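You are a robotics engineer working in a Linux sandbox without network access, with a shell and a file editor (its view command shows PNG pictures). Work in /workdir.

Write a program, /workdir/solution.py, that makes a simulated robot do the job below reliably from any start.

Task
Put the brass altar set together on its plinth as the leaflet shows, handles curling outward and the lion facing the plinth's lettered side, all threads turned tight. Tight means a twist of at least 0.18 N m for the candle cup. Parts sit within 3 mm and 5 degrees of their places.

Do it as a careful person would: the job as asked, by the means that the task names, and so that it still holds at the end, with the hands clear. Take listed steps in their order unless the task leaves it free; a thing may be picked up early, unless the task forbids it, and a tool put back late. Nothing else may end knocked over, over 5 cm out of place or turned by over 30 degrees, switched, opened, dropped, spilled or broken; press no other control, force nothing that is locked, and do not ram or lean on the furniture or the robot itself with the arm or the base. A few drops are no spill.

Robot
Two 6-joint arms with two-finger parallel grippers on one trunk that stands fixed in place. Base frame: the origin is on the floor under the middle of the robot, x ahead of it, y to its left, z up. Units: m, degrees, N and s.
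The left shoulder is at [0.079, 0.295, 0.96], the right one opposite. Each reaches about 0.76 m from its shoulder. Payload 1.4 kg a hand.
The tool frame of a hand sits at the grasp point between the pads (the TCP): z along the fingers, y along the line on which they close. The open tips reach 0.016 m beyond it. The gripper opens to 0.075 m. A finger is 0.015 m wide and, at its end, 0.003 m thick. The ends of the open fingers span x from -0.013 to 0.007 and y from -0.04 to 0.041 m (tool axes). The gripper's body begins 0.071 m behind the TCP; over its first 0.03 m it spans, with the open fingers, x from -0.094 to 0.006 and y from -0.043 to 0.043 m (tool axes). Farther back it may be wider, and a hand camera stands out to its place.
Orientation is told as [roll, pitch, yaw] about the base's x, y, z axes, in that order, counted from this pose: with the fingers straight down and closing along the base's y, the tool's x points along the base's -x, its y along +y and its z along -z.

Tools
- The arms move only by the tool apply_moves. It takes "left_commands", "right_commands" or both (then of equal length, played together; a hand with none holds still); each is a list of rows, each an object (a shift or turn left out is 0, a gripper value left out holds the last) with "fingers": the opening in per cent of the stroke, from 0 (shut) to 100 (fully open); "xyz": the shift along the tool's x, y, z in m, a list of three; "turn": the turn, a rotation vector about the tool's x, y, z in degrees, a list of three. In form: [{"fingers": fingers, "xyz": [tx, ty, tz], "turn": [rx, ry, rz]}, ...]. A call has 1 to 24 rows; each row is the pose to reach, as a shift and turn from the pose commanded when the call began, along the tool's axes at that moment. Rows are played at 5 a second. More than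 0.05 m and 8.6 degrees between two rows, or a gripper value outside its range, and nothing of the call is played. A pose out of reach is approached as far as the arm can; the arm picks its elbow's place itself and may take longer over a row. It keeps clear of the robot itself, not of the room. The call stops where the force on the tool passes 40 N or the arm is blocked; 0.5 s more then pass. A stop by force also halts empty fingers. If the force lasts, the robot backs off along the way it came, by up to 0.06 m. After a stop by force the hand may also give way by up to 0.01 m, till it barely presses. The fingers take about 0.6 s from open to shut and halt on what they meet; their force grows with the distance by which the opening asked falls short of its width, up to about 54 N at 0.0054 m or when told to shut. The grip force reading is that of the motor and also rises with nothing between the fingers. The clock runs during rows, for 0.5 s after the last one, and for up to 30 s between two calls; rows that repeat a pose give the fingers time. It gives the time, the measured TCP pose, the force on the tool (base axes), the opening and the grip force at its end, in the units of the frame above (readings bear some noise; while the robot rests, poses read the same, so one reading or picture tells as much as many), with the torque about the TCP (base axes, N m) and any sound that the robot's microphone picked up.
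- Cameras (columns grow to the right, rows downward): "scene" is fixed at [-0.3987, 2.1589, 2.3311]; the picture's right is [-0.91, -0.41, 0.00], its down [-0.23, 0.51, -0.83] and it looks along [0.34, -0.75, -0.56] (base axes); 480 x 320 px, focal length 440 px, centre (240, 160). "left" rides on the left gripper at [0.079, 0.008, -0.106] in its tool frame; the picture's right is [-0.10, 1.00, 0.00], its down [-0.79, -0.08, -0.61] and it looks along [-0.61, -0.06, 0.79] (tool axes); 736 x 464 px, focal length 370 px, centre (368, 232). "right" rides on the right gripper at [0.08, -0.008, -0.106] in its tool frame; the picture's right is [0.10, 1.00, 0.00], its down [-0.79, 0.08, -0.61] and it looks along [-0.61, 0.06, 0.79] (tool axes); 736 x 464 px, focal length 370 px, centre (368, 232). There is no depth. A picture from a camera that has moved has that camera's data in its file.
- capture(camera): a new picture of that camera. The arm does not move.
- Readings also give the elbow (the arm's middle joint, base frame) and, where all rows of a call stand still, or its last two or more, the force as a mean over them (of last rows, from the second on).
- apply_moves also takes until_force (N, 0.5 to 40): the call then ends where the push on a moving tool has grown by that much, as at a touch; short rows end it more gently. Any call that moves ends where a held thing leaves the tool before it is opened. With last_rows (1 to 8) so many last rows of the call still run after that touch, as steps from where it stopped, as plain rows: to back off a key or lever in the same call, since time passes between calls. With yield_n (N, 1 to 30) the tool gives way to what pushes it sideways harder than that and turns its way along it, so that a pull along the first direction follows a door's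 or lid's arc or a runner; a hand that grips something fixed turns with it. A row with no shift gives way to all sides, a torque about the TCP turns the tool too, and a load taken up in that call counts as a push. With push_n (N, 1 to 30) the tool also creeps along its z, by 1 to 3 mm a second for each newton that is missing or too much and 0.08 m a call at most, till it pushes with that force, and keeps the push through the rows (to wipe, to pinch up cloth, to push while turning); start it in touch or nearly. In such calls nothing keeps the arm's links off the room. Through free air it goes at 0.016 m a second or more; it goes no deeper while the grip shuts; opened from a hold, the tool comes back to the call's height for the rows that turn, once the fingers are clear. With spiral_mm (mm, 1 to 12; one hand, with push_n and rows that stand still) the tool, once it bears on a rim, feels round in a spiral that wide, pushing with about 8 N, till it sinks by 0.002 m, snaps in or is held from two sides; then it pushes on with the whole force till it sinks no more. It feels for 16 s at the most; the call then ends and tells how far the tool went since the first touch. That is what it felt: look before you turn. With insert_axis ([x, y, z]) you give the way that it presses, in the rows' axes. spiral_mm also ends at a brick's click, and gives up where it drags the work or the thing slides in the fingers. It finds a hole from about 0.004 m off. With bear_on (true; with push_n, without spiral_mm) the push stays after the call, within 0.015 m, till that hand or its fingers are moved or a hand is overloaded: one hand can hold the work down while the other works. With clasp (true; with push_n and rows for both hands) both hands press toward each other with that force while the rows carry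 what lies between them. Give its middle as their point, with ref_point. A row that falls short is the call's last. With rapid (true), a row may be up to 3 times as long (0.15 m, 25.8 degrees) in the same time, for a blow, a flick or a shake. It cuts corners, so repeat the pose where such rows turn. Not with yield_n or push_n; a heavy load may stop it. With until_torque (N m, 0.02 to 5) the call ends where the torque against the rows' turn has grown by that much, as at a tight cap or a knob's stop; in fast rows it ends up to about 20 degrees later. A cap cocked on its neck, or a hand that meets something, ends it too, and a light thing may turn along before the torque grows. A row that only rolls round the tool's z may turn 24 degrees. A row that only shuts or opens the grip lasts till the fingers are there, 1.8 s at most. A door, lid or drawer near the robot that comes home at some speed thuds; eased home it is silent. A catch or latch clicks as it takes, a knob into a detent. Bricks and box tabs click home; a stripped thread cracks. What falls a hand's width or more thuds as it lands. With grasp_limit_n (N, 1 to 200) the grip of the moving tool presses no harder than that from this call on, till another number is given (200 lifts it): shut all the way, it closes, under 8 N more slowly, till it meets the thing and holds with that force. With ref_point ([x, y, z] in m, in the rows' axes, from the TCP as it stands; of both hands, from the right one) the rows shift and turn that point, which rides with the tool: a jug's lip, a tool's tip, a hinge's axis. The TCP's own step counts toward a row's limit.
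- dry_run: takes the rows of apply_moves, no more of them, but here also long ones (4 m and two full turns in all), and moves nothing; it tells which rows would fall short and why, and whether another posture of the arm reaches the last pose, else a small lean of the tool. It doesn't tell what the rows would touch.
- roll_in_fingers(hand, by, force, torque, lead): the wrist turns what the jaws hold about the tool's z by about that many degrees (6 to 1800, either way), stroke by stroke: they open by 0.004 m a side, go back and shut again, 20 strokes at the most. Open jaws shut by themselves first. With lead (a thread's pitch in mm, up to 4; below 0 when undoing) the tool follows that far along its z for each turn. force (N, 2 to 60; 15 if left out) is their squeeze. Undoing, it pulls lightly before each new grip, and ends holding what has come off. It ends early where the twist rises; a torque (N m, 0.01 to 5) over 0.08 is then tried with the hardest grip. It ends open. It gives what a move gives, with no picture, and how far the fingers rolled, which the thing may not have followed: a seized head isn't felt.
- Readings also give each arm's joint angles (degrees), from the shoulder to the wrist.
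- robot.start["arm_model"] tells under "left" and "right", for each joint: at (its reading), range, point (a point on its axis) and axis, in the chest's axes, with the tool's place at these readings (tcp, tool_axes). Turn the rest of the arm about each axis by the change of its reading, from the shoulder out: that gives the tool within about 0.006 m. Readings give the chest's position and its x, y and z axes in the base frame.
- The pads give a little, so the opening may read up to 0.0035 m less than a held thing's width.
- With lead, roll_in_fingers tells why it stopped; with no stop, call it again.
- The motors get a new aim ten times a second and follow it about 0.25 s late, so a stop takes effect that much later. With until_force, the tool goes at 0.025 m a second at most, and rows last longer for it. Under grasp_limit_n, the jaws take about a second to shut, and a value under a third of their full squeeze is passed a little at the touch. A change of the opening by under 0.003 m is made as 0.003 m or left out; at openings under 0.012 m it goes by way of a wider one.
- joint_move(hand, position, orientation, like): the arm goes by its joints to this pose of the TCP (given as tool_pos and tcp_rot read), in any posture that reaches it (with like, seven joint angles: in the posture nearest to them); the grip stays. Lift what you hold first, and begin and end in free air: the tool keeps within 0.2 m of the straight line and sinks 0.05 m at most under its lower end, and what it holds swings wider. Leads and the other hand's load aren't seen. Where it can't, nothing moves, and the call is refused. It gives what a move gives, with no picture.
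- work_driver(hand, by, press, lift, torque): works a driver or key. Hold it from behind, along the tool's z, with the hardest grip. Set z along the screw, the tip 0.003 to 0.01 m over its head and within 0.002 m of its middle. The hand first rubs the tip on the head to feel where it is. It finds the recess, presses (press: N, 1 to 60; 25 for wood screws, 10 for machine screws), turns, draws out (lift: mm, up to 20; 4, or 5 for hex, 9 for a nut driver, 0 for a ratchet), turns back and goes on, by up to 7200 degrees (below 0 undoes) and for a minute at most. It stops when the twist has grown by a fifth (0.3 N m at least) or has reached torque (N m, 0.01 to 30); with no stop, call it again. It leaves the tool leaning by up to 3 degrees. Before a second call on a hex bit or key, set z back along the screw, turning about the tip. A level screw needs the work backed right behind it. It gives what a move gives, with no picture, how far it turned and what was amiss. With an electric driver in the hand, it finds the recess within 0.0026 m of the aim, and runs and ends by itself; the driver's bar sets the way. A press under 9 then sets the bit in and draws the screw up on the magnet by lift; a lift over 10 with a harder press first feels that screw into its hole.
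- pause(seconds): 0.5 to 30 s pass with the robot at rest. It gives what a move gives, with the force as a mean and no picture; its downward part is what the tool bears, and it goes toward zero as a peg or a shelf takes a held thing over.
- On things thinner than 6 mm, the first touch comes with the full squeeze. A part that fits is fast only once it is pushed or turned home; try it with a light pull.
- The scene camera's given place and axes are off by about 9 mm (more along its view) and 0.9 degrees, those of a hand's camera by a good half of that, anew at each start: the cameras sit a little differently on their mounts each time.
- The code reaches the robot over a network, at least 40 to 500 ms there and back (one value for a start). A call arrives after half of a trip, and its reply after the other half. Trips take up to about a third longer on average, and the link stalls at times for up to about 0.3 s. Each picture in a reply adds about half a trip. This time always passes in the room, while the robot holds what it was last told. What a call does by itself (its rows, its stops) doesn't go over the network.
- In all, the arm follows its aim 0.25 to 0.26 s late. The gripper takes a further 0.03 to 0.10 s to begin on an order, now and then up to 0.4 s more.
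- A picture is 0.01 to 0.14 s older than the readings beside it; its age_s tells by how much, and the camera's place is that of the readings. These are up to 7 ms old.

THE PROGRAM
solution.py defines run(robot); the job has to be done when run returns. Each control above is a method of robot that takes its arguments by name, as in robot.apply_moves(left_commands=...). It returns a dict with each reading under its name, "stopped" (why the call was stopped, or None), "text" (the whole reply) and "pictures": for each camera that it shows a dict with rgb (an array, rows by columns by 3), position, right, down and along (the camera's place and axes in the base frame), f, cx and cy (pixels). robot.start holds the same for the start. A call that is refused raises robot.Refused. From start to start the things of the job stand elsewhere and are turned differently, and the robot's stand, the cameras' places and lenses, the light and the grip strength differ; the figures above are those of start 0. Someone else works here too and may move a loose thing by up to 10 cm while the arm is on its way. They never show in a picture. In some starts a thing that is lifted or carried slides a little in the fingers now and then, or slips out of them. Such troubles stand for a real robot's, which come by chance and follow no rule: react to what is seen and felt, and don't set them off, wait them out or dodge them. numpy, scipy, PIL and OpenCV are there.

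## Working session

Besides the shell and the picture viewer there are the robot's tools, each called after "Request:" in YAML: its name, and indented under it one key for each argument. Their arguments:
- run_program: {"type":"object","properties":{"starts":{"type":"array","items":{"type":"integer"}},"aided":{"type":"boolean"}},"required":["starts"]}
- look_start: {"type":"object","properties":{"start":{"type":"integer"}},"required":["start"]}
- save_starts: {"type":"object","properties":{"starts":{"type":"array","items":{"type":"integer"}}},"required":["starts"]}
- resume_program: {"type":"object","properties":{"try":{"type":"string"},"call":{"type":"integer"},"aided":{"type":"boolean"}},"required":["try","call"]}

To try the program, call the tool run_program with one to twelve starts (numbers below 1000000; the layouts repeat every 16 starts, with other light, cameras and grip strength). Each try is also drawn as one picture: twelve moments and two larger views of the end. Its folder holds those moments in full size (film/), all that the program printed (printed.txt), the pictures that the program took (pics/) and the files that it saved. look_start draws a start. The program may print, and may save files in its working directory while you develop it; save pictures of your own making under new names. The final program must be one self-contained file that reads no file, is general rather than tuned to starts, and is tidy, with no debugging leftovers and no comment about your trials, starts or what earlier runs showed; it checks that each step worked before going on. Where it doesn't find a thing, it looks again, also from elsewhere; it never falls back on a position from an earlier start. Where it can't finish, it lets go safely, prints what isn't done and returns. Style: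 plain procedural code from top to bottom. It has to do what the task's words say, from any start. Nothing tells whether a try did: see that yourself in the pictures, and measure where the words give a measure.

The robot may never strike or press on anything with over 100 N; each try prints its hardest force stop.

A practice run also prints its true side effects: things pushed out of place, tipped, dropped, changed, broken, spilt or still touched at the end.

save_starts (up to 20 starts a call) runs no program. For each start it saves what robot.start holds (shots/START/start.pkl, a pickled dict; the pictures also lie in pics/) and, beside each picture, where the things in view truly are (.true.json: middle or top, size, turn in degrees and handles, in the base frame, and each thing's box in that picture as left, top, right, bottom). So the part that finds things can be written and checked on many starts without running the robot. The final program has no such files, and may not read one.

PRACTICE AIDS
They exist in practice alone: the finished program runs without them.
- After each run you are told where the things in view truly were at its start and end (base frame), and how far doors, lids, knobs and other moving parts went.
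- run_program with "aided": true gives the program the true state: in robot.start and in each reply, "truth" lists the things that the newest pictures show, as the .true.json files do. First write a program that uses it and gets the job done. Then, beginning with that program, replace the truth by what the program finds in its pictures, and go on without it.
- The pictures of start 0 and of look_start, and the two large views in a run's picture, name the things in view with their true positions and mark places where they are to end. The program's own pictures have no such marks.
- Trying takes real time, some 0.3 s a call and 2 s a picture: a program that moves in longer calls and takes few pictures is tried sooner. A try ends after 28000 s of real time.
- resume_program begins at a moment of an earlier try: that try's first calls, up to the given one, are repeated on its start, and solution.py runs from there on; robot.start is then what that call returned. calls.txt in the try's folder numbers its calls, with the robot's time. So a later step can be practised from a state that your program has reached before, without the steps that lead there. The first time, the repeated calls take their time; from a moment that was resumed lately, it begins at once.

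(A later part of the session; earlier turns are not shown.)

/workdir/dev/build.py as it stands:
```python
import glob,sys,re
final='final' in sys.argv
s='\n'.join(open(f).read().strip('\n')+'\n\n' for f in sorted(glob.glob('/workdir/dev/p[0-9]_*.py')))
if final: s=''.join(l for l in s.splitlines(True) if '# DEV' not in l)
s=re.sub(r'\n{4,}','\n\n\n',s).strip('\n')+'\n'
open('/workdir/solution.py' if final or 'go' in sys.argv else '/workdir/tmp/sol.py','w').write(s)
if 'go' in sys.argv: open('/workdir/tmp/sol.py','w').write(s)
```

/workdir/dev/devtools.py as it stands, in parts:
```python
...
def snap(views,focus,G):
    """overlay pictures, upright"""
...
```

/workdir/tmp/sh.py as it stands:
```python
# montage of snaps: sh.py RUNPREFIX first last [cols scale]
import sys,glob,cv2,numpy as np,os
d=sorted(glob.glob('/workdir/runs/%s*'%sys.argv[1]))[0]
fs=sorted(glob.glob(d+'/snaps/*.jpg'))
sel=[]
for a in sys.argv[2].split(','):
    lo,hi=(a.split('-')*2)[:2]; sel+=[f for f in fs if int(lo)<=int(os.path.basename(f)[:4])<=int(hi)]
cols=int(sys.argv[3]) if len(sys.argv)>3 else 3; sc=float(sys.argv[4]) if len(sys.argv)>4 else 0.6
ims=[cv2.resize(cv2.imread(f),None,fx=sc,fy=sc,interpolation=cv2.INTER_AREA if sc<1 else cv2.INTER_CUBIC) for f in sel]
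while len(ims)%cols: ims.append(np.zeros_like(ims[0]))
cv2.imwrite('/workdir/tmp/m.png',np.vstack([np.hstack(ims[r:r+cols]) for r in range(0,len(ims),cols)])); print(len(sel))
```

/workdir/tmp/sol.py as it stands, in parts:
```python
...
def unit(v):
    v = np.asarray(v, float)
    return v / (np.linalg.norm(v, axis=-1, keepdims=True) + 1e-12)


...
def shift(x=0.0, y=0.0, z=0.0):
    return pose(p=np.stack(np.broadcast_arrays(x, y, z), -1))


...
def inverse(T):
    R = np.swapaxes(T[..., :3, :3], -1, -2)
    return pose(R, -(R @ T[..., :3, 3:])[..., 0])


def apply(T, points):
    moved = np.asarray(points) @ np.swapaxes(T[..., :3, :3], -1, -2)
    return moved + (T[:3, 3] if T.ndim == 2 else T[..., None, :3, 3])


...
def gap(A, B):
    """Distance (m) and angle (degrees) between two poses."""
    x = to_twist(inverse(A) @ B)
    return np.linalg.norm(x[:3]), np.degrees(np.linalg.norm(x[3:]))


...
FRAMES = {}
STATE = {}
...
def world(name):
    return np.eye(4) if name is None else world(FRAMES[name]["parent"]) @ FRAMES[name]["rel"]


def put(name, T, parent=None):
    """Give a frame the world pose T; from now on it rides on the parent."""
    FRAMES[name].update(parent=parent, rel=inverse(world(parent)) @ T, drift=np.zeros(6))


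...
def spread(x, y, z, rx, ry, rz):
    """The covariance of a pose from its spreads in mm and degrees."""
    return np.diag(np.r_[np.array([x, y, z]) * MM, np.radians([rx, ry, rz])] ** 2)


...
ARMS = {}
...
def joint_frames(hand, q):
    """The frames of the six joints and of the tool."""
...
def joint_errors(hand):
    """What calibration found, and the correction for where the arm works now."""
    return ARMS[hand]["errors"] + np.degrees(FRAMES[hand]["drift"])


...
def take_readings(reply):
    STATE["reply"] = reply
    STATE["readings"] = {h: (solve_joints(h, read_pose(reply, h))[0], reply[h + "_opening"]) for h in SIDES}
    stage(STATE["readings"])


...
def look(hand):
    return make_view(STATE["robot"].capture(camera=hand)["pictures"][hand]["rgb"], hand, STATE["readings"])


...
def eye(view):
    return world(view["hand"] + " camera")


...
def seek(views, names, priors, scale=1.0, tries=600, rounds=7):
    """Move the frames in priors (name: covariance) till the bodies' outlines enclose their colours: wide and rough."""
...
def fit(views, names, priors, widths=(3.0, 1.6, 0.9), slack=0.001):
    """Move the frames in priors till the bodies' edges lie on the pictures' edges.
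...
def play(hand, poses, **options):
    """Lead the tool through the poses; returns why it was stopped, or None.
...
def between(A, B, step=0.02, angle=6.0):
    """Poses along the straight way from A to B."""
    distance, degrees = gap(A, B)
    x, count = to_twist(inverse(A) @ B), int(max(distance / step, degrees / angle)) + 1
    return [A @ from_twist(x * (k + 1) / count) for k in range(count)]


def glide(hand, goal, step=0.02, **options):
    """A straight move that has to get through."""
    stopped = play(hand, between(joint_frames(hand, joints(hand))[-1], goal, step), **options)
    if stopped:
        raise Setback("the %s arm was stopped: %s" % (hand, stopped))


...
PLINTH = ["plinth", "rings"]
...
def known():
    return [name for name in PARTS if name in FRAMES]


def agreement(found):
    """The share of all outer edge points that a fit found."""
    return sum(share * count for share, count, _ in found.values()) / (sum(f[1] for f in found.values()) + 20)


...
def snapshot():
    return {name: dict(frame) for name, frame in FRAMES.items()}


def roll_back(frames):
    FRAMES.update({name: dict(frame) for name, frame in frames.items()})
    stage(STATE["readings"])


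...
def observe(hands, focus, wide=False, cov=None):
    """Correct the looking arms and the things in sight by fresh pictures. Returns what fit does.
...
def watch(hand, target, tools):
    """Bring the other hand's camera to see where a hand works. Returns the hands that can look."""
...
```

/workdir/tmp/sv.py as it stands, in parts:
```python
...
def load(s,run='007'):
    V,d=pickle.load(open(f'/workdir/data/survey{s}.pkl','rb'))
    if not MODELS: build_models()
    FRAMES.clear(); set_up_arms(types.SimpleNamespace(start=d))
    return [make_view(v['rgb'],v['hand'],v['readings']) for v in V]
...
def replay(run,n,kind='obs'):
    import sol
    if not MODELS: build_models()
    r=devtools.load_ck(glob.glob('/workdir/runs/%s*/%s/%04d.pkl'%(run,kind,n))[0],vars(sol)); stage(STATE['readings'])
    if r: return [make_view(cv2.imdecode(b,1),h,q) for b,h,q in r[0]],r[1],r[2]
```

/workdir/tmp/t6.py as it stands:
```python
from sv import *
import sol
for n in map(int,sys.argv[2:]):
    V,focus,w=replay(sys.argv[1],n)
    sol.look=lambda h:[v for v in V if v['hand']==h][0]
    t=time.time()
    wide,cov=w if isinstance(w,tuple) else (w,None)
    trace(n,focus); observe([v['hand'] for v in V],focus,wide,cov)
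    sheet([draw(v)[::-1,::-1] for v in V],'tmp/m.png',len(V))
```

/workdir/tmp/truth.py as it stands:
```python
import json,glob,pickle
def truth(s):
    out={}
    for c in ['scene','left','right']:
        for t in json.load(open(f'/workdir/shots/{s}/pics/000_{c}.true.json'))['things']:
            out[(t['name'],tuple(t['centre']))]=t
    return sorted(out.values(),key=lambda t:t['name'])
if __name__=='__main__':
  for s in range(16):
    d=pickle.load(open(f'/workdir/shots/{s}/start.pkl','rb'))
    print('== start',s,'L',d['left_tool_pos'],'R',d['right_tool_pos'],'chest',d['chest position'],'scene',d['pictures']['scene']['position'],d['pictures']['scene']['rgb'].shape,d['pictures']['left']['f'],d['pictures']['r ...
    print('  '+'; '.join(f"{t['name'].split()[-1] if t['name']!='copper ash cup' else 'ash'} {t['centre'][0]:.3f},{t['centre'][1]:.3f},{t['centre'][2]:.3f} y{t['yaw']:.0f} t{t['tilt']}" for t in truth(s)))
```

Request:
resume_program:
  try: "019_start2"
  call: 76

```text
start 2: the program ran to its end; ended at 152 s after 7 calls; force stops 0; side effects: none; picture: runs/021_start2/film.png
truly, at the start (base frame, m): wooden plinth middle [0.528, 0.021, 0.757], turned -90.0 degrees; brass censer middle [0.597, 0.304, 0.788], turned -102.0 degrees; copper ash cup middle [0.698, 0.071, 0.763], turned 158.0 degrees; lion lid middle [0.486, 0.383, 0.771], turned -107.0 degrees; curled handle middle [0.368, 0.083, 0.747], turned 157.0 degrees; brass candlestick middle [0.662, -0.047, 0.806], turned 53.0 degrees; drip pan middle [0.579, -0.316, 0.748], turned -99.0 degrees; curled handle middle [0.402, -0.097, 0.747], turned -102.0 degrees; brass candlestick middle [0.723, -0.246, 0.806], turned -12.0 degrees; drip pan middle [0.469,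 -0.306, 0.748], turned -19.0 degrees; candle cup middle [0.465, 0.241, 0.755], turned 86.0 degrees; candle cup middle [0.476, -0.206, 0.755], turned 34.0 degrees
truly, at the end (base frame, m): wooden plinth middle [0.528, 0.021, 0.757], turned -90.0 degrees; brass censer middle [0.529, 0.021, 0.815], turned -91.0 degrees; copper ash cup middle [0.698, 0.071, 0.763], turned 158.0 degrees; curled handle middle [0.368, 0.083, 0.747], turned 157.0 degrees; brass candlestick middle [0.662, -0.047, 0.806], turned 53.0 degrees; drip pan middle [0.579, -0.316, 0.748], turned -99.0 degrees; curled handle middle [0.402, -0.097, 0.747], turned -102.0 degrees; brass candlestick middle [0.723, -0.246, 0.806], turned -12.0 degrees; drip pan middle [0.469, -0.306, 0.748], turned -19.0 degrees; candle cup middle [0.465, 0.241, 0.755], turned 86.0 degrees; candle cup middle [0.476, -0.206, 0.755], turned 34.0 degrees; leaflet middle [0.881, 0.09, 0.873], turned -99.0 degrees
-1.5, 0.7]
left_mean force: [2.89, -1.11, 0.02]
left_ft_torque: [0.0, 0.07, 0.01]
left_opening: 0.0728
left_grasp_force: 0.1
left_joint angles: [22.3, 57.9, 0.0, 56.5, 17.1, 93.4, 2.3]
left_elbow: [0.285, 0.2081, 1.1]
right_tool_pos: [0.1779, -0.5037, 1.0236]
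right_tcp_rot: [-0.5, 0.1, -31.0]
right_ft_force: [-0.5, 0.4, -0.4]
right_mean force: [0.17, -0.06, -0.25]
right_ft_torque: [0.01, -0.03, -0.02]
right_opening: 0.0749
right_grasp_force: 0.1
right_joint angles: [-55.2, 1.1, 0.0, 93.5, 85.2, 90.5, -24.2]
right_elbow: [0.0741, -0.3211, 1.2239]
chest position: [0.0, -0.0, 0.9599]
chest axes: [[1.0, 0.0, 0.0], [0.0, 1.0, 0.0], [0.0, 0.0, 1.0]]
head pan, tilt: [0.8, 56.7]
stops so far: 1, the hardest at 40 N
1 ['stopped', 'text', 'taken', 'pictures'] [0.53 0.11 0.87] taken
time: 149.7
left_tool_pos: [0.6575, 0.0638, 0.862]
left_tcp_rot: [0.7, -48.6, -18.8]
left_ft_force: [1.8, -0.8, 0.0]
left_mean force: [2.61, -1.34, -0.09]
left_ft_torque: [0.0, 0.03, 0.03]
left_opening: 0.0728
left_grasp_force: 0.1
left_joint angles: [22.3, 57.9, 0.0, 56.5, 17.1, 93.4, 2.3]
left_elbow: [0.285, 0.2081, 1.1]
right_tool_pos: [0.1779, -0.5037, 1.0236]
right_tcp_rot: [-0.5, 0.1, -31.0]
right_ft_force: [-0.2, 0.4, -0.3]
right_mean force: [0.15, -0.01, -0.01]
right_ft_torque: [-0.01, -0.01, -0.02]
right_opening: 0.0749
right_grasp_force: 0.0
right_joint angles: [-55.2, 1.1, 0.0, 93.5, 85.2, 90.5, -24.2]
right_elbow: [0.0741, -0.3211, 1.2239]
chest position: [0.0, -0.0, 0.9599]
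chest axes: [[1.0, 0.0, 0.0], [0.0, 1.0, 0.0], [0.0, 0.0, 1.0]]
head pan, tilt: [0.8, 56.7]
stops so far: 1, the hardest at 40 N
2 ['stopped', 'text', 'taken', 'pictures'] [0.53 0.11 0.87] taken
time: 151.8
left_tool_pos: [0.6575, 0.0638, 0.862]
left_tcp_rot: [0.7, -48.6, -18.8]
left_ft_force: [2.9, -0.3, 1.1]
left_mean force: [2.06, -0.89, -0.25]
left_ft_torque: [0.0, 0.04, 0.02]
left_opening: 0.0728
left_grasp_force: 0.0
left_joint angles: [22.3, 57.8, 0.0, 56.5, 17.0, 93.4, 2.3]
left_elbow: [0.285, 0.2081, 1.1]
right_tool_pos: [0.1779, -0.5037, 1.0236]
right_tcp_rot: [-0.5, 0.1, -31.0]
right_ft_force: [-0.5, -0.9, -0.1]
right_mean force: [-0.09, -0.28, -0.02]
right_ft_torque: [-0.01, -0.01, 0.01]
right_opening: 0.0749
right_grasp_force: 0.0
right_joint angles: [-55.2, 1.1, 0.0, 93.5, 85.2, 90.5, -24.2]
right_elbow: [0.0741, -0.3211, 1.2239]
chest position: [0.0, -0.0, 0.9599]
chest axes: [[1.0, 0.0, 0.0], [0.0, 1.0, 0.0], [0.0, 0.0, 1.0]]
head pan, tilt: [0.8, 56.7]
stops so far: 1, the hardest at 40 N
```

```bash
cd /workdir; head -30 runs/021_start2/printed.txt | cut -c1-400; python3 - <<'E'
import cv2,numpy as np
ims=[cv2.imread(f'/workdir/runs/021_start2/x{n}.png') for n in range(4)]
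cv2.imwrite('/workdir/tmp/m.png',cv2.resize(np.vstack([np.hstack(ims[:2]),np.hstack(ims[2:])]),None,fx=.7,fy=.7,interpolation=cv2.INTER_AREA))
E
```

```text
0 ['stopped', 'text', 'taken', 'pictures'] [0.53 0.11 0.87] taken
time: 147.6
left_tool_pos: [0.6575, 0.0638, 0.862]
left_tcp_rot: [0.7, -48.6, -18.8]
left_ft_force: [2.5, -1.5, 0.7]
left_mean force: [2.89, -1.11, 0.02]
left_ft_torque: [0.0, 0.07, 0.01]
left_opening: 0.0728
left_grasp_force: 0.1
left_joint angles: [22.3, 57.9, 0.0, 56.5, 17.1, 93.4, 2.3]
left_elbow: [0.285, 0.2081, 1.1]
right_tool_pos: [0.1779, -0.5037, 1.0236]
right_tcp_rot: [-0.5, 0.1, -31.0]
right_ft_force: [-0.5, 0.4, -0.4]
right_mean force: [0.17, -0.06, -0.25]
right_ft_torque: [0.01, -0.03, -0.02]
right_opening: 0.0749
right_grasp_force: 0.1
right_joint angles: [-55.2, 1.1, 0.0, 93.5, 85.2, 90.5, -24.2]
right_elbow: [0.0741, -0.3211, 1.2239]
chest position: [0.0, -0.0, 0.9599]
chest axes: [[1.0, 0.0, 0.0], [0.0, 1.0, 0.0], [0.0, 0.0, 1.0]]
head pan, tilt: [0.8, 56.7]
stops so far: 1, the hardest at 40 N
1 ['stopped', 'text', 'taken', 'pictures'] [0.53 0.11 0.87] taken
time: 149.7
left_tool_pos: [0.6575, 0.0638, 0.862]
left_tcp_rot: [0.7, -48.6, -18.8]
left_ft_force: [1.8, -0.8, 0.0]
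left_mean force: [2.61, -1.34, -0.09]
```

View /workdir/tmp/m.png

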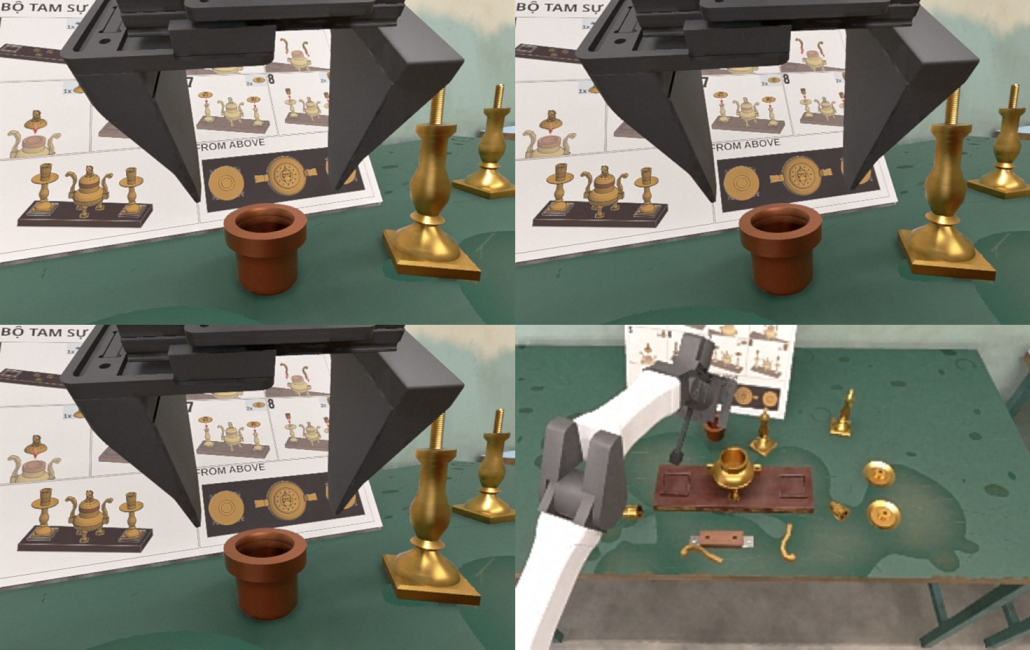

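```bash
cd /workdir; cat > tmp/exp.py <<'E'
r=STATE['robot']; rnd=np.random.default_rng(0); A=world('left')
def cap():
    p=r.capture(camera='left')['pictures']['left']; return np.float32(p['rgb'][:330,:,1]),p.get('age_s'),np.array(p['position'])
for k in range(14):
    B=shift(z=0.07)@A
    if k%2==0: play('left',between(A,B,0.04)+between(B,A,0.04))
    else: play('left',between(A,B,0.04)); play('left',between(B,A,0.02))
    a,t,p=cap(); a2,t2,p2=cap(); take_readings(r.pause(seconds=1)); b,u,q=cap()
    print(k,t,t2,np.round(cv2.phaseCorrelate(a,b)[0],1),np.round(cv2.phaseCorrelate(a2,b)[0],1),np.abs(a-b).mean(),np.abs(a2-b).mean(),(p-q)*1e3,flush=True)
E
```

```text
(no output)
```

Request:
resume_program:
  try: "019_start2"
  call: 76

```text
start 2: the program ran to its end; ended at 213 s after 77 calls; force stops 0; side effects: none; picture: runs/022_start2/film.png
truly, at the start (base frame, m): wooden plinth middle [0.528, 0.021, 0.757], turned -90.0 degrees; brass censer middle [0.597, 0.304, 0.788], turned -102.0 degrees; copper ash cup middle [0.698, 0.071, 0.763], turned 158.0 degrees; lion lid middle [0.486, 0.383, 0.771], turned -107.0 degrees; curled handle middle [0.368, 0.083, 0.747], turned 157.0 degrees; brass candlestick middle [0.662, -0.047, 0.806], turned 53.0 degrees; drip pan middle [0.579, -0.316, 0.748], turned -99.0 degrees; curled handle middle [0.402, -0.097, 0.747], turned -102.0 degrees; brass candlestick middle [0.723, -0.246, 0.806], turned -12.0 degrees; drip pan middle [0.469, -0.306, 0.748], turned -19.0 degrees; candle cup middle [0.465, 0.241, 0.755], turned 86.0 degrees; candle cup middle [0.476, -0.206, 0.755], turned 34.0 degrees
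truly, at the end (base frame, m): wooden plinth middle [0.528, 0.021, 0.757], turned -90.0 degrees; brass censer middle [0.529, 0.021, 0.815], turned -91.0 degrees; copper ash cup middle [0.698, 0.071, 0.763], turned 158.0 degrees; curled handle middle [0.368, 0.083, 0.747], turned 157.0 degrees; brass candlestick middle [0.662, -0.047, 0.806], turned 53.0 degrees; drip pan middle [0.579, -0.316, 0.748], turned -99.0 degrees; curled handle middle [0.402, -0.097, 0.747], turned -102.0 degrees; brass candlestick middle [0.723, -0.246, 0.806], turned -12.0 degrees; drip pan middle [0.469, -0.306, 0.748], turned -19.0 degrees; candle cup middle [0.465, 0.241, 0.755], turned 86.0 degrees; candle cup middle [0.476, -0.206, 0.755], turned 34.0 degrees; leaflet middle [0.881, 0.09, 0.873], turned -99.0 degrees
0 0.084 0.1 [0.1 0.7] [0.1 0.4] 9.720866 5.806703 [ 0.1 -0.1  0.3]
1 0.088 0.093 [-0.1 -0. ] [-0.1 -0. ] 19.023922 3.1951993 [-0.1  0.  -0.1]
2 0.102 0.108 [-0.2  0.5] [-0.2 -0.2] 8.504603 3.067766 [ 0.1 -0.1 -0.1]
3 0.085 0.091 [0.1 0.6] [0.1 0.5] 4.4498105 3.9584074 [ 0.1 -0.1  0.3]
4 0.09 0.085 [0.1 0.2] [0.1 0.1] 3.817412 8.784239 [0.1 0.  0. ]
5 0.097 0.103 [-0.1  0.4] [-0.1  0.4] 5.8295784 24.006155 [0.1 0.  0.2]
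6 0.111 0.097 [0.  0.1] [-0.  -0.1] 5.722023 3.6544795 [0.1 0.  0. ]
7 0.099 0.105 [-0.2 -0.5] [0.  1.2] 3.8505847 6.638373 [-0.3  0.2 -0.3]
8 0.08 0.085 [0.1 0.7] [0.1 0.6] 13.32274 11.334495 [ 0.1 -0.1  0.3]
9 0.097 0.083 [-0.1  0.3] [-0.1  0.2] 11.784684 9.456069 [0.1 0.  0.1]
10 0.091 0.111 [0.3 3.9] [-0.   0.2] 18.769417 3.293639 [ 1.1 -0.4  1.7]
11 0.109 0.091 [0.1 0.3] [0.1 0.3] 5.6673007 2.7277422 [0.  0.  0.1]
12 0.11 0.105 [0.1 1.4] [0.1 1.3] 7.335775 7.6557765 [ 0.1 -0.3  0.6]
13 0.083 0.089 [0.3 1.3] [0.1 0.3] 9.752647 7.20751 [ 0.5 -0.1  0.6]
```

```bash
cd /workdir; python3 tmp/sh.py 019_start2 216-218,444-450,542-550 4 0.55
```

```text
8
```

View /workdir/tmp/m.png

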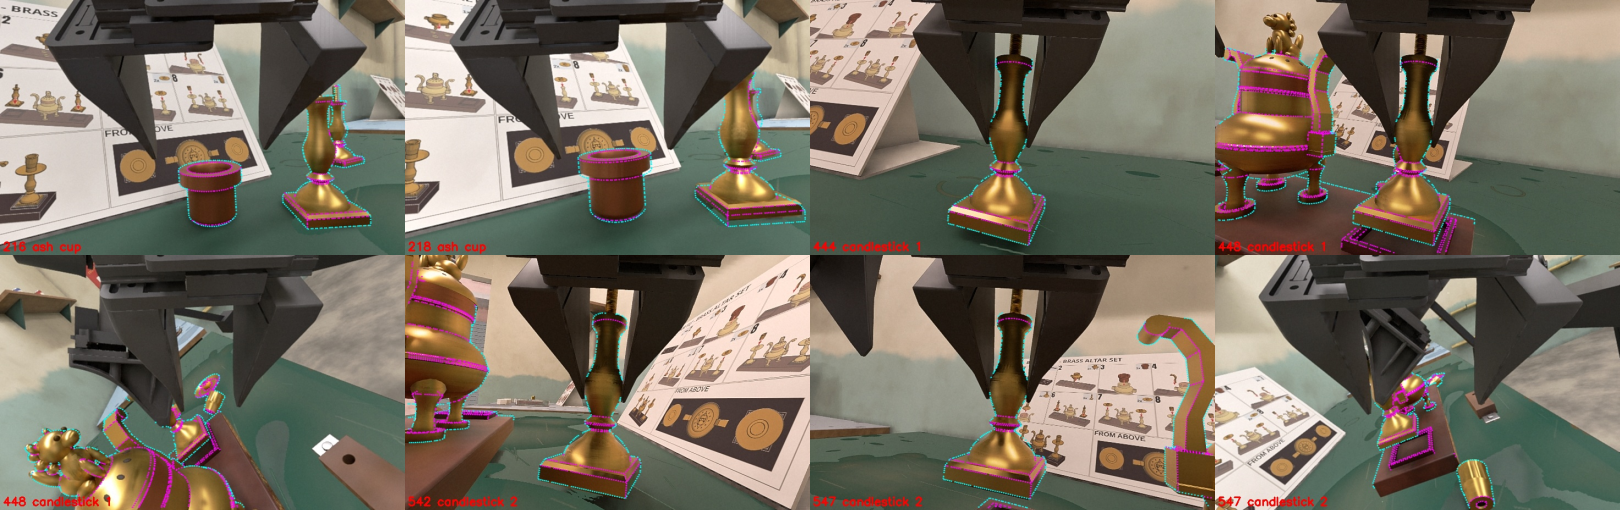

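```bash
cd /workdir; awk '$1>=212 && $1<=221' runs/019_start2/calls.log | cut -c1-200; sed -n 214,220p runs/019_start2/calls.txt; grep -v -e '  try' -e sight -e '  lock' runs/019_start2/trace.txt | awk -F'[[ ]' '$2>=211 && $2<=219' | cut -c1-300; python3 tmp/t6.py 019_start2 218; python3 - <<'E'
import sys; sys.path.insert(0,'/workdir/tmp')
from sv import *
import sol
V,focus,w=replay('019_start2',218)
sol.look=lambda h:V[0]
observe(['left'],focus,True)
print(np.degrees(FRAMES['left']['drift']))
E
```

```text
212 right 14 [0.8, -0.7, 0.6] [-0.02, 0.03, -0.02] [-55.8, 0.9, 0.0, 95.0, 84.1, 90.8, -24.6] 0.0749 
213 left 1 [0.7, 0.5, 0.4] [0.0, -0.02, 0.02] [-49.3, 1.9, 0.0, 91.7, 78.1, 90.8, -23.9] 0.0744 
214 left 20 [-5.0, 2.0, 0.1] [0.03, 0.04, 0.03] [21.3, 59.6, 0.0, 59.3, 3.5, 82.6, -7.9] 0.0744 
215 left 1 [2.9, -1.6, 1.6] [0.06, 0.05, 0.05] [21.2, 59.7, 0.0, 60.2, 2.7, 82.0, -7.9] 0.0744 
217 left 4 [-5.7, 2.5, 0.3] [-0.02, -0.07, 0.0] [22.0, 68.8, 0.0, 46.3, 6.0, 82.2, -7.8] 0.0744 
219 left 1 [-4.1, 1.8, -0.4] [0.05, -0.04, -0.01] [22.0, 68.7, 0.0, 46.1, 6.0, 82.2, -7.8] 0.0744 
220 right 1 [0.5, -0.1, 0.6] [-0.02, 0.02, -0.01] [-55.9, 0.8, 0.0, 95.1, 84.2, 90.8, -24.6] 0.0749 
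221 left 19 [1.7, 0.7, 1.6] [-0.01, -0.01, -0.01] [-34.7, -13.2, 0.0, 108.9, 74.7, 90.4, -15.7] 0.0744 
214 373.0 s apply_moves
215 373.9 s apply_moves
216 374.1 s capture
217 376.2 s apply_moves
218 376.4 s capture
219 377.7 s apply_moves
220 378.7 s apply_moves
[211 350 417] review 12 censer 0.80/882 ash cup 0.04/255 handle 1 0.97/378 handle 2 0.91/390 lid 0.95/468 candlestick 1 0.95/546 candlestick 2 0.87/681 drip pan 1 0.93/445 drip pan 2 0.91/476 candle cup 1 0.99/432 candle cup 2 0.96/378 plinth 0.97/889 rings 0.79/313
[211 350 418]   confirm ash cup 0.81 274 0.82
[211 350 418] CK ash cup
[211 350 419] MOVE ash cup left place 3.32 58.00 50.00 49.47
[216 374 435]   see [1.47 1.47] candlestick 2 0.80/263 ash cup 0.87/163 [-0.2   0.19  0.37  0.27  0.06 -0.12] [ 1.14 -1.99 -0.04 -0.07 -0.01 -0.07]
[218 376 438]   see [0.6] candlestick 2 0.32/245 ash cup 0.37/186 [-0.21  0.28  0.66  0.63  0.14 -0.15] [ 3.25 -5.06 -0.08 -0.19 -0.23 -0.05]
[218 376 438] SETBACK the ash cup is not where it was
[3.8] 218 ash cup
[4.0]   see [0.6] candlestick 2 0.32/245 ash cup 0.37/186 [-0.21  0.28  0.66  0.63  0.14 -0.15] [ 3.25 -5.06 -0.08 -0.19 -0.23 -0.05]
[3.8]   see [0.6  1.36] candlestick 2 0.83/234 ash cup 0.75/184 [-0.39  0.21  0.82  0.72  0.02 -0.27] [ 4.74 -4.24 -0.19  0.05  0.09 -0.02]
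[-0.39  0.21  0.82  0.72  0.02 -0.27]
```

```bash
cd /workdir; cat runs/0*/calls.log | python3 -c "
import sys,re
v=[]
for l in sys.stdin:
    m=re.findall(r'\[([^\]]*)\]',l)
    if len(m)>2: v.append((float(m[2].split(',')[3]),m[0],l.split()[:3]))
v.sort(key=lambda x:x[0]); [print(x) for x in v[:25]]"; python3 - <<'E'
import pickle
d=pickle.load(open('/workdir/shots/2/start.pkl','rb'))
for j in d['arm_model']['left']['joints'] if isinstance(d['arm_model']['left'],dict) and 'joints' in d['arm_model']['left'] else [d['arm_model']['left']]: print(j)
E
cat > tmp/t8.py <<'E'
from sv import *
import sol
run=sys.argv[1]; res=[]
for k,n in enumerate(map(int,sys.argv[2:])):
    V,focus,w=replay(run,n)
    if k==0: F0={m:dict(FRAMES[m]) for m in known()}
    for m,f in F0.items(): FRAMES[m]=dict(f)
    v=V[0]; h=v['hand']; c=h+' camera'; names=known()+PLINTH; A=eye(v)
    pr={c:spread(15,15,15,3,3,3)}; FRAMES[c]['drift']=np.zeros(6)
    for s in (1,.4): seek([v],names,pr,s)
    f=fit([v],names,pr,(4,2.5,1.6,1,1))
    print(n,{k:(round(x[0],2),int(x[1])) for k,x in f.items() if x[1]},'read',A[:3,3]*1e3,'diff',(eye(v)-A)[:3,3]*1e3,np.degrees(Rotation.from_matrix(eye(v)[:3,:3]@A[:3,:3].T).as_rotvec()),ARMS[h]['read'])
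E
python3 tmp/t8.py 019_start2 65 67;  python3 tmp/t8.py 019_start2 216 218
```

```text
(28.0, '-0.4, -0.4, 0.1', ['424', 'right', '24'])
(28.9, '2.2, -0.2, 0.0', ['427', 'right', '1'])
(29.5, '2.4, -0.3, 0.5', ['428', 'right', '1'])
(32.4, '-3.5, 3.1, -3.0', ['573', 'left', '5'])
(33.0, '4.1, 1.1, 1.1', ['426', 'right', '4'])
(34.0, '-0.9, -0.8, -2.0', ['536', 'right', '6'])
(35.1, '-5.2, 2.5, 0.4', ['115', 'left', '1'])
(35.2, '-5.8, -0.6, -0.7', ['562', 'right', '24'])
(35.3, '-3.7, -4.5, 0.2', ['443', 'right', '15'])
(35.3, '3.9, -2.0, -1.2', ['116', 'left', '1'])
(35.5, '-5.5, -1.1, -0.4', ['431', 'right', '1'])
(35.5, '-3.8, -3.4, 0.2', ['495', 'right', '6'])
(35.5, '-3.0, 0.0, -0.2', ['117', 'left', '1'])
(35.6, '2.4, 0.9, 1.1', ['445', 'right', '1'])
(35.6, '-0.5, -0.7, -0.1', ['497', 'right', '1'])
(35.8, '-1.5, -0.6, 0.1', ['456', 'right', '1'])
(35.9, '-26.6, 11.4, -1.4', ['73', 'left', '1'])
(36.1, '-3.8, -3.9, -0.4', ['451', 'right', '15'])
(36.1, '-2.9, -2.0, -0.8', ['549', 'right', '1'])
(36.2, '-1.4, -0.6, -0.5', ['437', 'right', '1'])
(36.2, '-4.0, -1.2, -1.1', ['509', 'right', '24'])
(36.2, '3.4, 0.5, 2.5', ['511', 'right', '1'])
(36.4, '-2.3, -3.4, -0.7', ['435', 'right', '15'])
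(36.4, '0.1, -0.2, 1.2', ['528', 'right', '1'])
(36.4, '-3.8, 1.9, -0.7', ['72', 'left', '1'])
{'at': [29.81, 13.64, 0.0, 92.55, 73.38, 89.63, 29.58], 'range': [[-148.0, 173.0], [-88.0, 118.0], [0.0, 0.0], [2.0, 175.0], [-88.0, 88.0], [2.0, 178.0], [-118.0, 118.0]], 'point': [[0.06, 0.3, -0.0409], [0.0773, 0.29, 0.0], [0.0773, 0.29, 0.0], [0.1314, 0.2591, 0.2566], [0.35, 0.1338, 0.2458], [0.3848, 0.1139, 0.1721], [0.3506, 0.1332, 0.1366]], 'axis': [[0.0, 0.0, -1.0], [0.4972, 0.8677, 0.0], [0.0, 0.0, 0.0], [0.4972, 0.8677, 0.0], [0.4972, 0.8677, 0.0], [0.8676, -0.4971, 0.0075], [-0.0033, 0.0093, 1.0]], 'slides': [False, False, False, False, False, False, False], 'tcp': [0.3071, 0.1322, 0.0054], 'tool_axes': [[-1.0, 0.0041, -0.0034], [0.0041, 1.0, -0.0093], [0.0033, -0.0093, -1.0]]}
65 {'ash cup': (np.float64(0.93), 164), 'candlestick 1': (np.float64(0.9), 194), 'candlestick 2': (np.float64(0.85), 301)} read [516.69 164.83 864.39] diff [-2.23  1.22  4.35] [ 0.19 -0.05 -0.17] [22.1  55.93 58.97 16.7  93.59  2.47]
67 {'ash cup': (np.float64(0.94), 187), 'candlestick 1': (np.float64(0.89), 100), 'candlestick 2': (np.float64(0.85), 306)} read [537.72 156.45 840.01] diff [-3.73  3.9   1.73] [ 0.29 -0.2  -0.34] [22.16 64.34 49.09 17.16 93.32  2.33]
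216 {'ash cup': (np.float64(0.84), 165), 'candlestick 1': (np.float64(0.91), 110), 'candlestick 2': (np.float64(0.75), 247)} read [556.42 168.52 835.03] diff [-3.42  6.83 -1.28] [ 0.46  1.19 -0.36] [21.18 59.67 60.26  2.72 82.   -7.94]
218 {'ash cup': (np.float64(0.77), 184), 'candlestick 1': (np.float64(0.93), 71), 'candlestick 2': (np.float64(0.71), 260)} read [579.7  155.41 814.93] diff [-8.81  9.38 -1.55] [ 0.3   0.95 -0.31] [22.01 68.73 46.4   5.94 82.18 -7.8 ]
```

```bash
cd /workdir; cat > tmp/t8.py <<'E'
from sv import *
import sol
run=sys.argv[1]; prev=None
ns=sorted(int(os.path.basename(f)[:4]) for f in glob.glob('/workdir/runs/%s*/obs/*.pkl'%run))
for n in ns:
    V,focus,w=replay(run,n)
    if len(V)>1 or FRAMES[focus]['parent']!='table' or w[1][2,2]>1e-6: prev=None; continue
    v=V[0]; h=v['hand']; pr={focus:spread(15,15,15,5,5,5)}; put(focus,world(focus),'table')
    rd=joint_frames(h,ARMS[h]['read']+ARMS[h]['errors'])[-1]@FRAMES[h+' camera']['rel']
    seek([v],[focus],pr,.4); f=fit([v],[focus],pr,(4,2.5,1.6,1,1))[focus]
    c=apply(inverse(eye(v))@world(focus),FRAMES[focus]['model']['centre']); W=apply(rd,c)
    if prev and prev[0]==focus and n-prev[3]<6:
        d=W-prev[1]; ray=unit(W-rd[:3,3]); print(n,h,focus,'%.2f'%f[0],'moved %.0f'%(1e3*np.linalg.norm(rd[:3,3]-prev[2])),'along ray %.1f'%(1e3*d@ray),d*1e3,'elbow %.0f'%ARMS[h]['read'][2])
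    prev=(focus,W,rd[:3,3],n)
E
python3 tmp/t8.py 019_start2;  python3 tmp/t8.py 019_start9
```

```text
35 left censer 0.87 moved 34 along ray -0.4 [-0.66 -0.02 -0.09] elbow 98
67 left ash cup 0.98 moved 36 along ray 3.5 [ 2.86 -1.9  -1.24] elbow 49
111 left ash cup 0.96 moved 30 along ray 3.7 [ 2.8  -2.56 -1.23] elbow 49
153 left ash cup 0.87 moved 31 along ray 4.4 [ 2.01 -3.9  -1.07] elbow 53
170 left ash cup 0.92 moved 29 along ray 2.4 [ 2.   -0.92 -1.73] elbow 54
218 left ash cup 0.77 moved 34 along ray 7.6 [ 6.87 -6.02  4.86] elbow 46
252 left ash cup 0.85 moved 31 along ray 2.0 [-0.43 -2.28 -3.75] elbow 58
283 right handle 1 0.97 moved 31 along ray -0.2 [-0.27 -0.43  0.04] elbow 105
338 right handle 2 0.95 moved 33 along ray 0.8 [0.16 0.86 0.05] elbow 102
405 left lid 0.88 moved 26 along ray 1.0 [ 0.11 -0.72 -1.45] elbow 130
437 right candlestick 1 0.84 moved 32 along ray -0.2 [-0.13 -0.13  0.3 ] elbow 60
489 right candlestick 1 0.95 moved 29 along ray -0.7 [-0.04 -0.39  0.79] elbow 112
503 right candlestick 1 0.84 moved 40 along ray -1.2 [-0.96  0.5   0.6 ] elbow 120
536 right candlestick 2 0.57 moved 37 along ray 0.2 [0.07 0.22 0.1 ] elbow 47
594 left candlestick 2 0.89 moved 28 along ray 1.1 [-2.56 -1.17  0.18] elbow 96
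34 left censer 0.77 moved 34 along ray 1.3 [ 0.09 -1.59  0.49] elbow 48
91 left censer 0.87 moved 31 along ray -0.1 [-0.09 -1.76  0.67] elbow 113
122 left ash cup 0.98 moved 34 along ray 0.9 [-1.49 -2.84  0.21] elbow 74
150 left handle 1 0.96 moved 33 along ray -1.1 [-1.36 -0.11  0.46] elbow 51
```

```bash
cd /workdir; cat > tmp/exp.py <<'E'
r=STATE['robot']; name='ash cup'
A=world('left')
hands=watch('left',apply(A,[0.05,0,-0.03]),[A,A@shift(z=0.055)])
print(hands)
for k in range(8):
    if k:
        try: glide('left',A@shift(z=0.008*k),0.008)
        except Setback as e: print(e)
    take_readings(r.pause(seconds=0.6))
    v=look('left'); c='left camera'; S=snapshot(); E0=eye(v); pr={c:spread(15,15,15,3,3,3)}; FRAMES[c]['drift']=np.zeros(6); names=known()+PLINTH
    for s in (1,.4): seek([v],names,pr,s)
    f=fit([v],names,pr,(4,2.5,1.6,1,1))
    print(k,round(agreement(f),2),'read',E0[:3,3]*1e3,'diff',(eye(v)-E0)[:3,3]*1e3,np.degrees(Rotation.from_matrix(eye(v)[:3,:3]@E0[:3,:3].T).as_rotvec()),ARMS['left']['read'],STATE['reply']['left_mean force'],flush=True)
    roll_back(S)
    if k in(0,3,5,7): snap([v,look('right')],k,globals())
E
```

```text
(no output)
```

Request:
resume_program:
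  try: "019_start2"
  call: 76

```text
start 2: the program ran to its end; ended at 177 s after 28 calls; force stops 0; side effects: none; picture: runs/023_start2/film.png
truly, at the start (base frame, m): wooden plinth middle [0.528, 0.021, 0.757], turned -90.0 degrees; brass censer middle [0.597, 0.304, 0.788], turned -102.0 degrees; copper ash cup middle [0.698, 0.071, 0.763], turned 158.0 degrees; lion lid middle [0.486, 0.383, 0.771], turned -107.0 degrees; curled handle middle [0.368, 0.083, 0.747], turned 157.0 degrees; brass candlestick middle [0.662, -0.047, 0.806], turned 53.0 degrees; drip pan middle [0.579, -0.316, 0.748], turned -99.0 degrees; curled handle middle [0.402, -0.097, 0.747], turned -102.0 degrees; brass candlestick middle [0.723, -0.246, 0.806], turned -12.0 degrees; drip pan middle [0.469, -0.306, 0.748], turned -19.0 degrees; candle cup middle [0.465, 0.241, 0.755], turned 86.0 degrees; candle cup middle [0.476, -0.206, 0.755], turned 34.0 degrees
truly, at the end (base frame, m): wooden plinth middle [0.528, 0.021, 0.757], turned -90.0 degrees; brass censer middle [0.529, 0.021, 0.815], turned -91.0 degrees; copper ash cup middle [0.698, 0.071, 0.763], turned 158.0 degrees; lion lid middle [0.486, 0.383, 0.771], turned -107.0 degrees; curled handle middle [0.368, 0.083, 0.747], turned 157.0 degrees; brass candlestick middle [0.662, -0.047, 0.806], turned 53.0 degrees; drip pan middle [0.579, -0.316, 0.748], turned -99.0 degrees; curled handle middle [0.402, -0.097, 0.747], turned -102.0 degrees; brass candlestick middle [0.723, -0.246, 0.806], turned -12.0 degrees; drip pan middle [0.469, -0.306, 0.748], turned -19.0 degrees; candle cup middle [0.465, 0.241, 0.755], turned 86.0 degrees; candle cup middle [0.476, -0.206, 0.755], turned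 34.0 degrees; leaflet middle [0.881, 0.09, 0.873], turned -99.0 degrees
['left', 'right']
0 0.8 read [520.14 162.33 863.32] diff [ 4.92  1.19 -1.85] [-0.03  0.37 -0.79] [22.22 57.85 56.55 16.98 93.28  2.27] [2.7, -1.27, 0.14]
1 0.81 read [528.02 158.56 861.12] diff [ 4.89  2.69 -0.86] [-0.09  0.37 -0.76] [22.35 59.48 53.91 16.79 93.33  2.31] [-4.16, 1.98, -0.29]
2 0.8 read [530.   159.61 854.03] diff [ 3.57  1.56 -0.94] [-0.11  0.36 -0.98] [22.18 61.36 51.94 17.77 93.19  2.17] [-4.2, 1.5, 0.21]
3 0.79 read [536.52 157.73 846.88] diff [ 1.45  1.9  -0.66] [-0.07  0.51 -0.96] [22.17 64.28 47.92 18.98 93.28  2.17] [-4.68, 1.85, -0.07]
4 0.8 read [539.33 156.59 840.75] diff [-0.43  2.8  -0.54] [-0.04  0.47 -0.88] [22.19 66.39 45.19 20.09 93.2   2.14] [-4.75, 1.81, 0.22]
5 0.8 read [541.53 157.   830.25] diff [-3.39  2.77 -2.42] [ 0.08  0.45 -1.  ] [22.06 69.06 42.35 21.16 93.15  2.15] [4.28, -1.91, -0.36]
6 0.79 read [551.75 154.32 829.52] diff [-9.41  4.42 -1.  ] [ 0.08  0.49 -0.99] [21.99 71.41 37.76 21.7  93.11  2.17] [-5.02, 1.85, 0.32]
7 0.78 read [547.05 154.6  813.85] diff [-11.96   6.4   -0.77] [ 0.13  0.27 -0.9 ] [22.12 74.05 36.16 23.06 93.09  2.16] [-0.91, 0.39, 0.27]
```

```bash
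cd /workdir; python3 tmp/sh.py 023 0-999 4 0.6
```

```text
8
```

View /workdir/tmp/m.png

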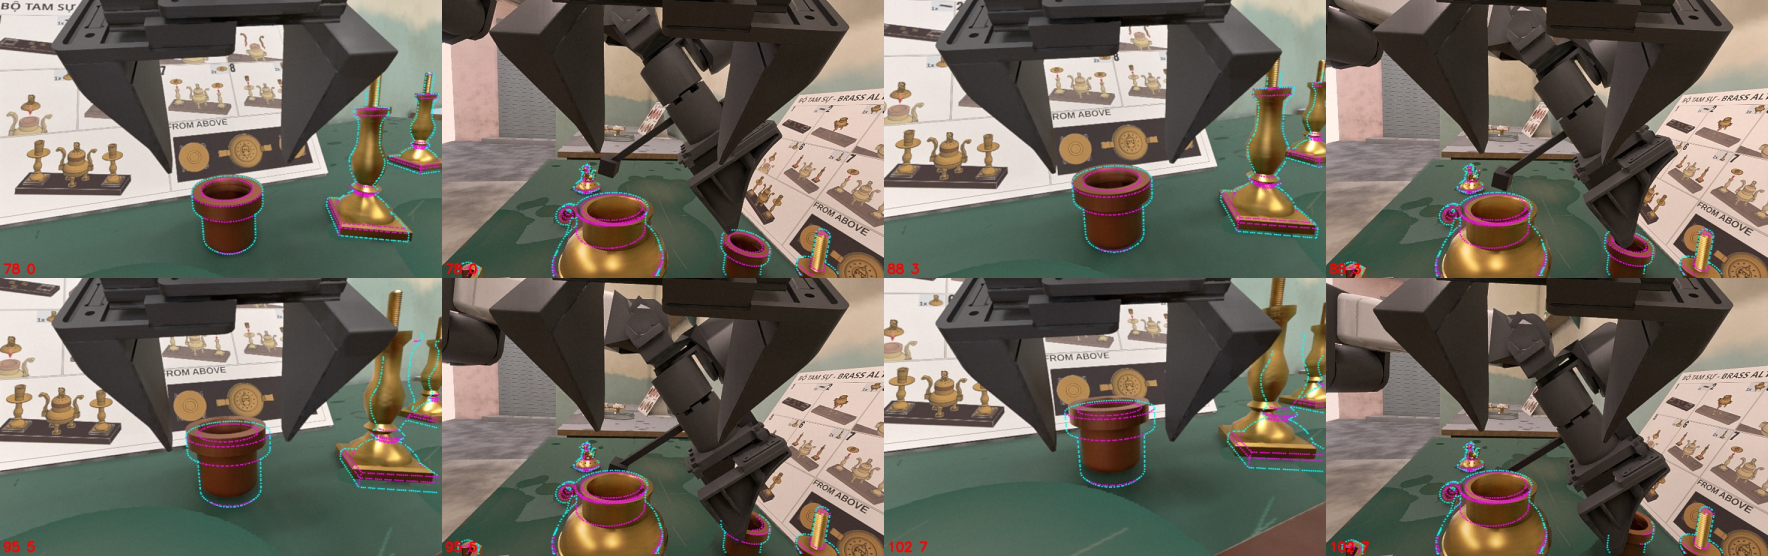

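```bash
cd /workdir; grep calibrated runs/019_start2/trace.txt | cut -c1-160; cat runs/023_start2/calls.log | cut -c1-150; python3 - <<'E'
import json,glob,numpy as np
np.set_printoptions(precision=1,suppress=True)
for f in sorted(glob.glob('/workdir/runs/023_start2/pics/*_left.json')):
    d=json.load(open(f)); print(f[-14:],np.array(d['position'])*1e3,np.degrees(np.arcsin(d['along'][2])))
E
```

```text
[28 38 69] calibrated 12 [-3.97  0.27  2.    5.89 -1.03  0.55] [ 2.65 -0.48  1.15 -1.38 -0.68  1.89] [0.95 0.98 0.98 0.9  0.95 0.96 0.93 0.92 0.94 0.97 0.97 0.9
[28 38 82] calibrated 12 [-4.19  0.03  2.24  5.89 -1.05  0.49] [ 2.84 -0.34  0.94 -1.29 -0.69  1.91] [0.95 0.98 0.98 0.9  0.95 0.96 0.92 0.92 0.95 0.97 0.97 0.9
[28 38 91] calibrated 12 [-4.21  0.03  2.25  5.88 -1.05  0.48] [ 2.86 -0.3   0.91 -1.29 -0.68  1.92] [0.95 0.98 0.98 0.9  0.95 0.96 0.91 0.91 0.94 0.98 0.97 0.9
75 right 18 [-3.7, -1.3, -1.6] [-0.01, -0.04, -0.05] [22.7, 45.4, 0.0, 59.1, 42.8, 58.4, -41.0] 0.0749 
76 left 0 [2.7, -1.2, 0.5] [-0.01, 0.05, 0.02] [22.3, 57.9, 0.0, 56.6, 17.0, 93.4, 2.3] 0.0728 
79 left 1 [-3.6, 1.0, -0.2] [-0.01, -0.01, -0.02] [22.4, 59.5, 0.0, 53.8, 16.9, 93.4, 2.3] 0.0728 
80 left 0 [-3.3, 1.5, 0.2] [-0.04, 0.0, -0.01] [22.4, 59.6, 0.0, 53.7, 16.9, 93.4, 2.3] 0.0728 
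82 left 2 [-4.9, 1.8, -1.6] [0.03, -0.03, 0.05] [22.2, 61.4, 0.0, 51.9, 17.8, 93.1, 2.1] 0.0728 
83 left 0 [-4.6, 1.2, 0.7] [0.01, -0.04, 0.01] [22.2, 61.4, 0.0, 51.9, 17.8, 93.1, 2.1] 0.0728 
85 left 2 [-2.6, 2.2, -0.1] [0.01, -0.05, 0.02] [22.2, 64.3, 0.0, 47.8, 19.0, 93.2, 2.1] 0.0728 
86 left 0 [-4.4, 1.6, 0.1] [-0.02, -0.02, 0.03] [22.2, 64.4, 0.0, 47.8, 19.0, 93.2, 2.1] 0.0728 
89 left 2 [-4.6, 2.3, 0.2] [-0.06, -0.04, 0.0] [22.2, 66.5, 0.0, 45.0, 20.2, 93.2, 2.2] 0.0728 
90 left 0 [-4.2, 2.6, 0.4] [-0.02, -0.08, -0.01] [22.2, 66.5, 0.0, 44.9, 20.2, 93.2, 2.2] 0.0728 
92 left 2 [4.9, -1.6, -2.0] [0.02, 0.03, 0.01] [22.1, 69.4, 0.0, 41.6, 21.3, 93.2, 2.2] 0.0728 
93 left 0 [4.8, -1.7, -1.3] [0.02, 0.01, 0.02] [22.1, 69.1, 0.0, 42.4, 21.1, 93.2, 2.2] 0.0728 
96 left 2 [-6.4, 2.5, 0.0] [-0.03, -0.06, 0.03] [22.0, 71.4, 0.0, 38.0, 21.6, 93.1, 2.2] 0.0728 
97 left 0 [-4.9, 2.1, 1.4] [0.0, -0.01, 0.03] [22.0, 71.4, 0.0, 37.7, 21.7, 93.1, 2.2] 0.0728 
99 left 2 [-27.1, 11.3, -2.0] [0.02, -0.07, 0.0] [22.2, 74.3, 0.0, 34.9, 22.8, 93.2, 2.2] 0.0728 
100 left 0 [-5.2, 2.1, 0.4] [0.01, -0.02, 0.0] [22.2, 74.2, 0.0, 35.9, 23.2, 93.1, 2.2] 0.0728 
/099_left.json [533.9 113.3 872.6] -3.68092057545295
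/103_left.json [541.5 109.2 871. ] -2.5275636002492807
/107_left.json [543.5 110.5 863.1] -3.405373872843035
/110_left.json [549.8 107.9 856.2] -3.502953981886236
/114_left.json [552.2 106.5 850.2] -4.013987218056314
/118_left.json [554.3 107.  838.7] -4.870274505331039
/122_left.json [563.9 103.6 839. ] -3.215981632267838
/125_left.json [559.3 104.1 822. ] -5.606741563083066
```

```bash
cd /workdir; cat > tmp/t8.py <<'E'
from sv import *
import sol
for run,ns in (('019_start2',(33,65,67,283,405,437)),('019_start9',(32,122))):
  for n in ns:
    try: V,focus,w=replay(run,n)
    except Exception as e: print(n,'none'); continue
    h=V[0]['hand']; raw=joint_frames(h,ARMS[h]['read'])[-1]
    print(n,h,focus,world(focus)[:3,3]*1e3,'plinth',world('plinth')[:3,3]*1e3,'tcp model-raw',(world(h)-raw)[:3,3]*1e3,gap(world(h),raw)[1].round(1),joint_errors(h),FRAMES[h+' camera']['rel'][:3,3]*1e3)
E
python3 tmp/t8.py
```

```text
33 left censer [564.83 334.36 737.94] plinth [513.    47.67 737.76] tcp model-raw [-36.17  26.91 -25.07] 9.3 [-4.21  0.03  2.25  5.88 -1.05  0.48] [  76.78   13.27 -108.05]
65 left ash cup [680.56 108.52 737.6 ] plinth [513.    47.67 737.76] tcp model-raw [-15.31  52.74 -36.63] 9.6 [-4.4   0.81  2.14  5.85 -1.11  0.14] [  76.78   13.27 -108.05]
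67 left ash cup [679.34 107.62 737.6 ] plinth [513.    47.67 737.76] tcp model-raw [-15.5   53.85 -34.16] 9.6 [-4.34  0.22  2.52  6.05 -1.08  0.41] [  76.78   13.27 -108.05]
283 right handle 1 [434.85 -78.33 744.78] plinth [512.41  47.87 737.74] tcp model-raw [-12.28  18.99  -2.96] 1.9 [ 2.88 -0.01  0.85 -1.41 -0.61  1.79] [  81.31   -9.8  -103.44]
405 left lid [447.21 408.49 737.85] plinth [512.41  47.87 737.74] tcp model-raw [-40.12  15.48 -25.12] 9.5 [-4.47  0.6   1.88  5.68 -0.61  0.49] [  76.78   13.27 -108.05]
437 right candlestick 1 [ 722.56 -207.6   737.82] plinth [512.41  47.87 737.74] tcp model-raw [-3.94 38.08 -2.25] 3.2 [ 3.04 -0.06  0.96 -1.38 -0.82  2.03] [  81.31   -9.8  -103.44]
32 left censer [609.73 397.05 737.13] plinth [479.6   61.09 737.07] tcp model-raw [  2.17  -9.14 -10.08] 3.5 [ 1.71 -0.18  1.06 -1.18  3.24 -0.08] [  81.59    6.33 -111.2 ]
122 left ash cup [619.63 104.23 737.31] plinth [479.69  61.57 737.26] tcp model-raw [-0.56 -7.28 -5.04] 2.9 [ 1.73  0.21  0.58 -1.25  3.5  -0.03] [  81.59    6.33 -111.2 ]
```

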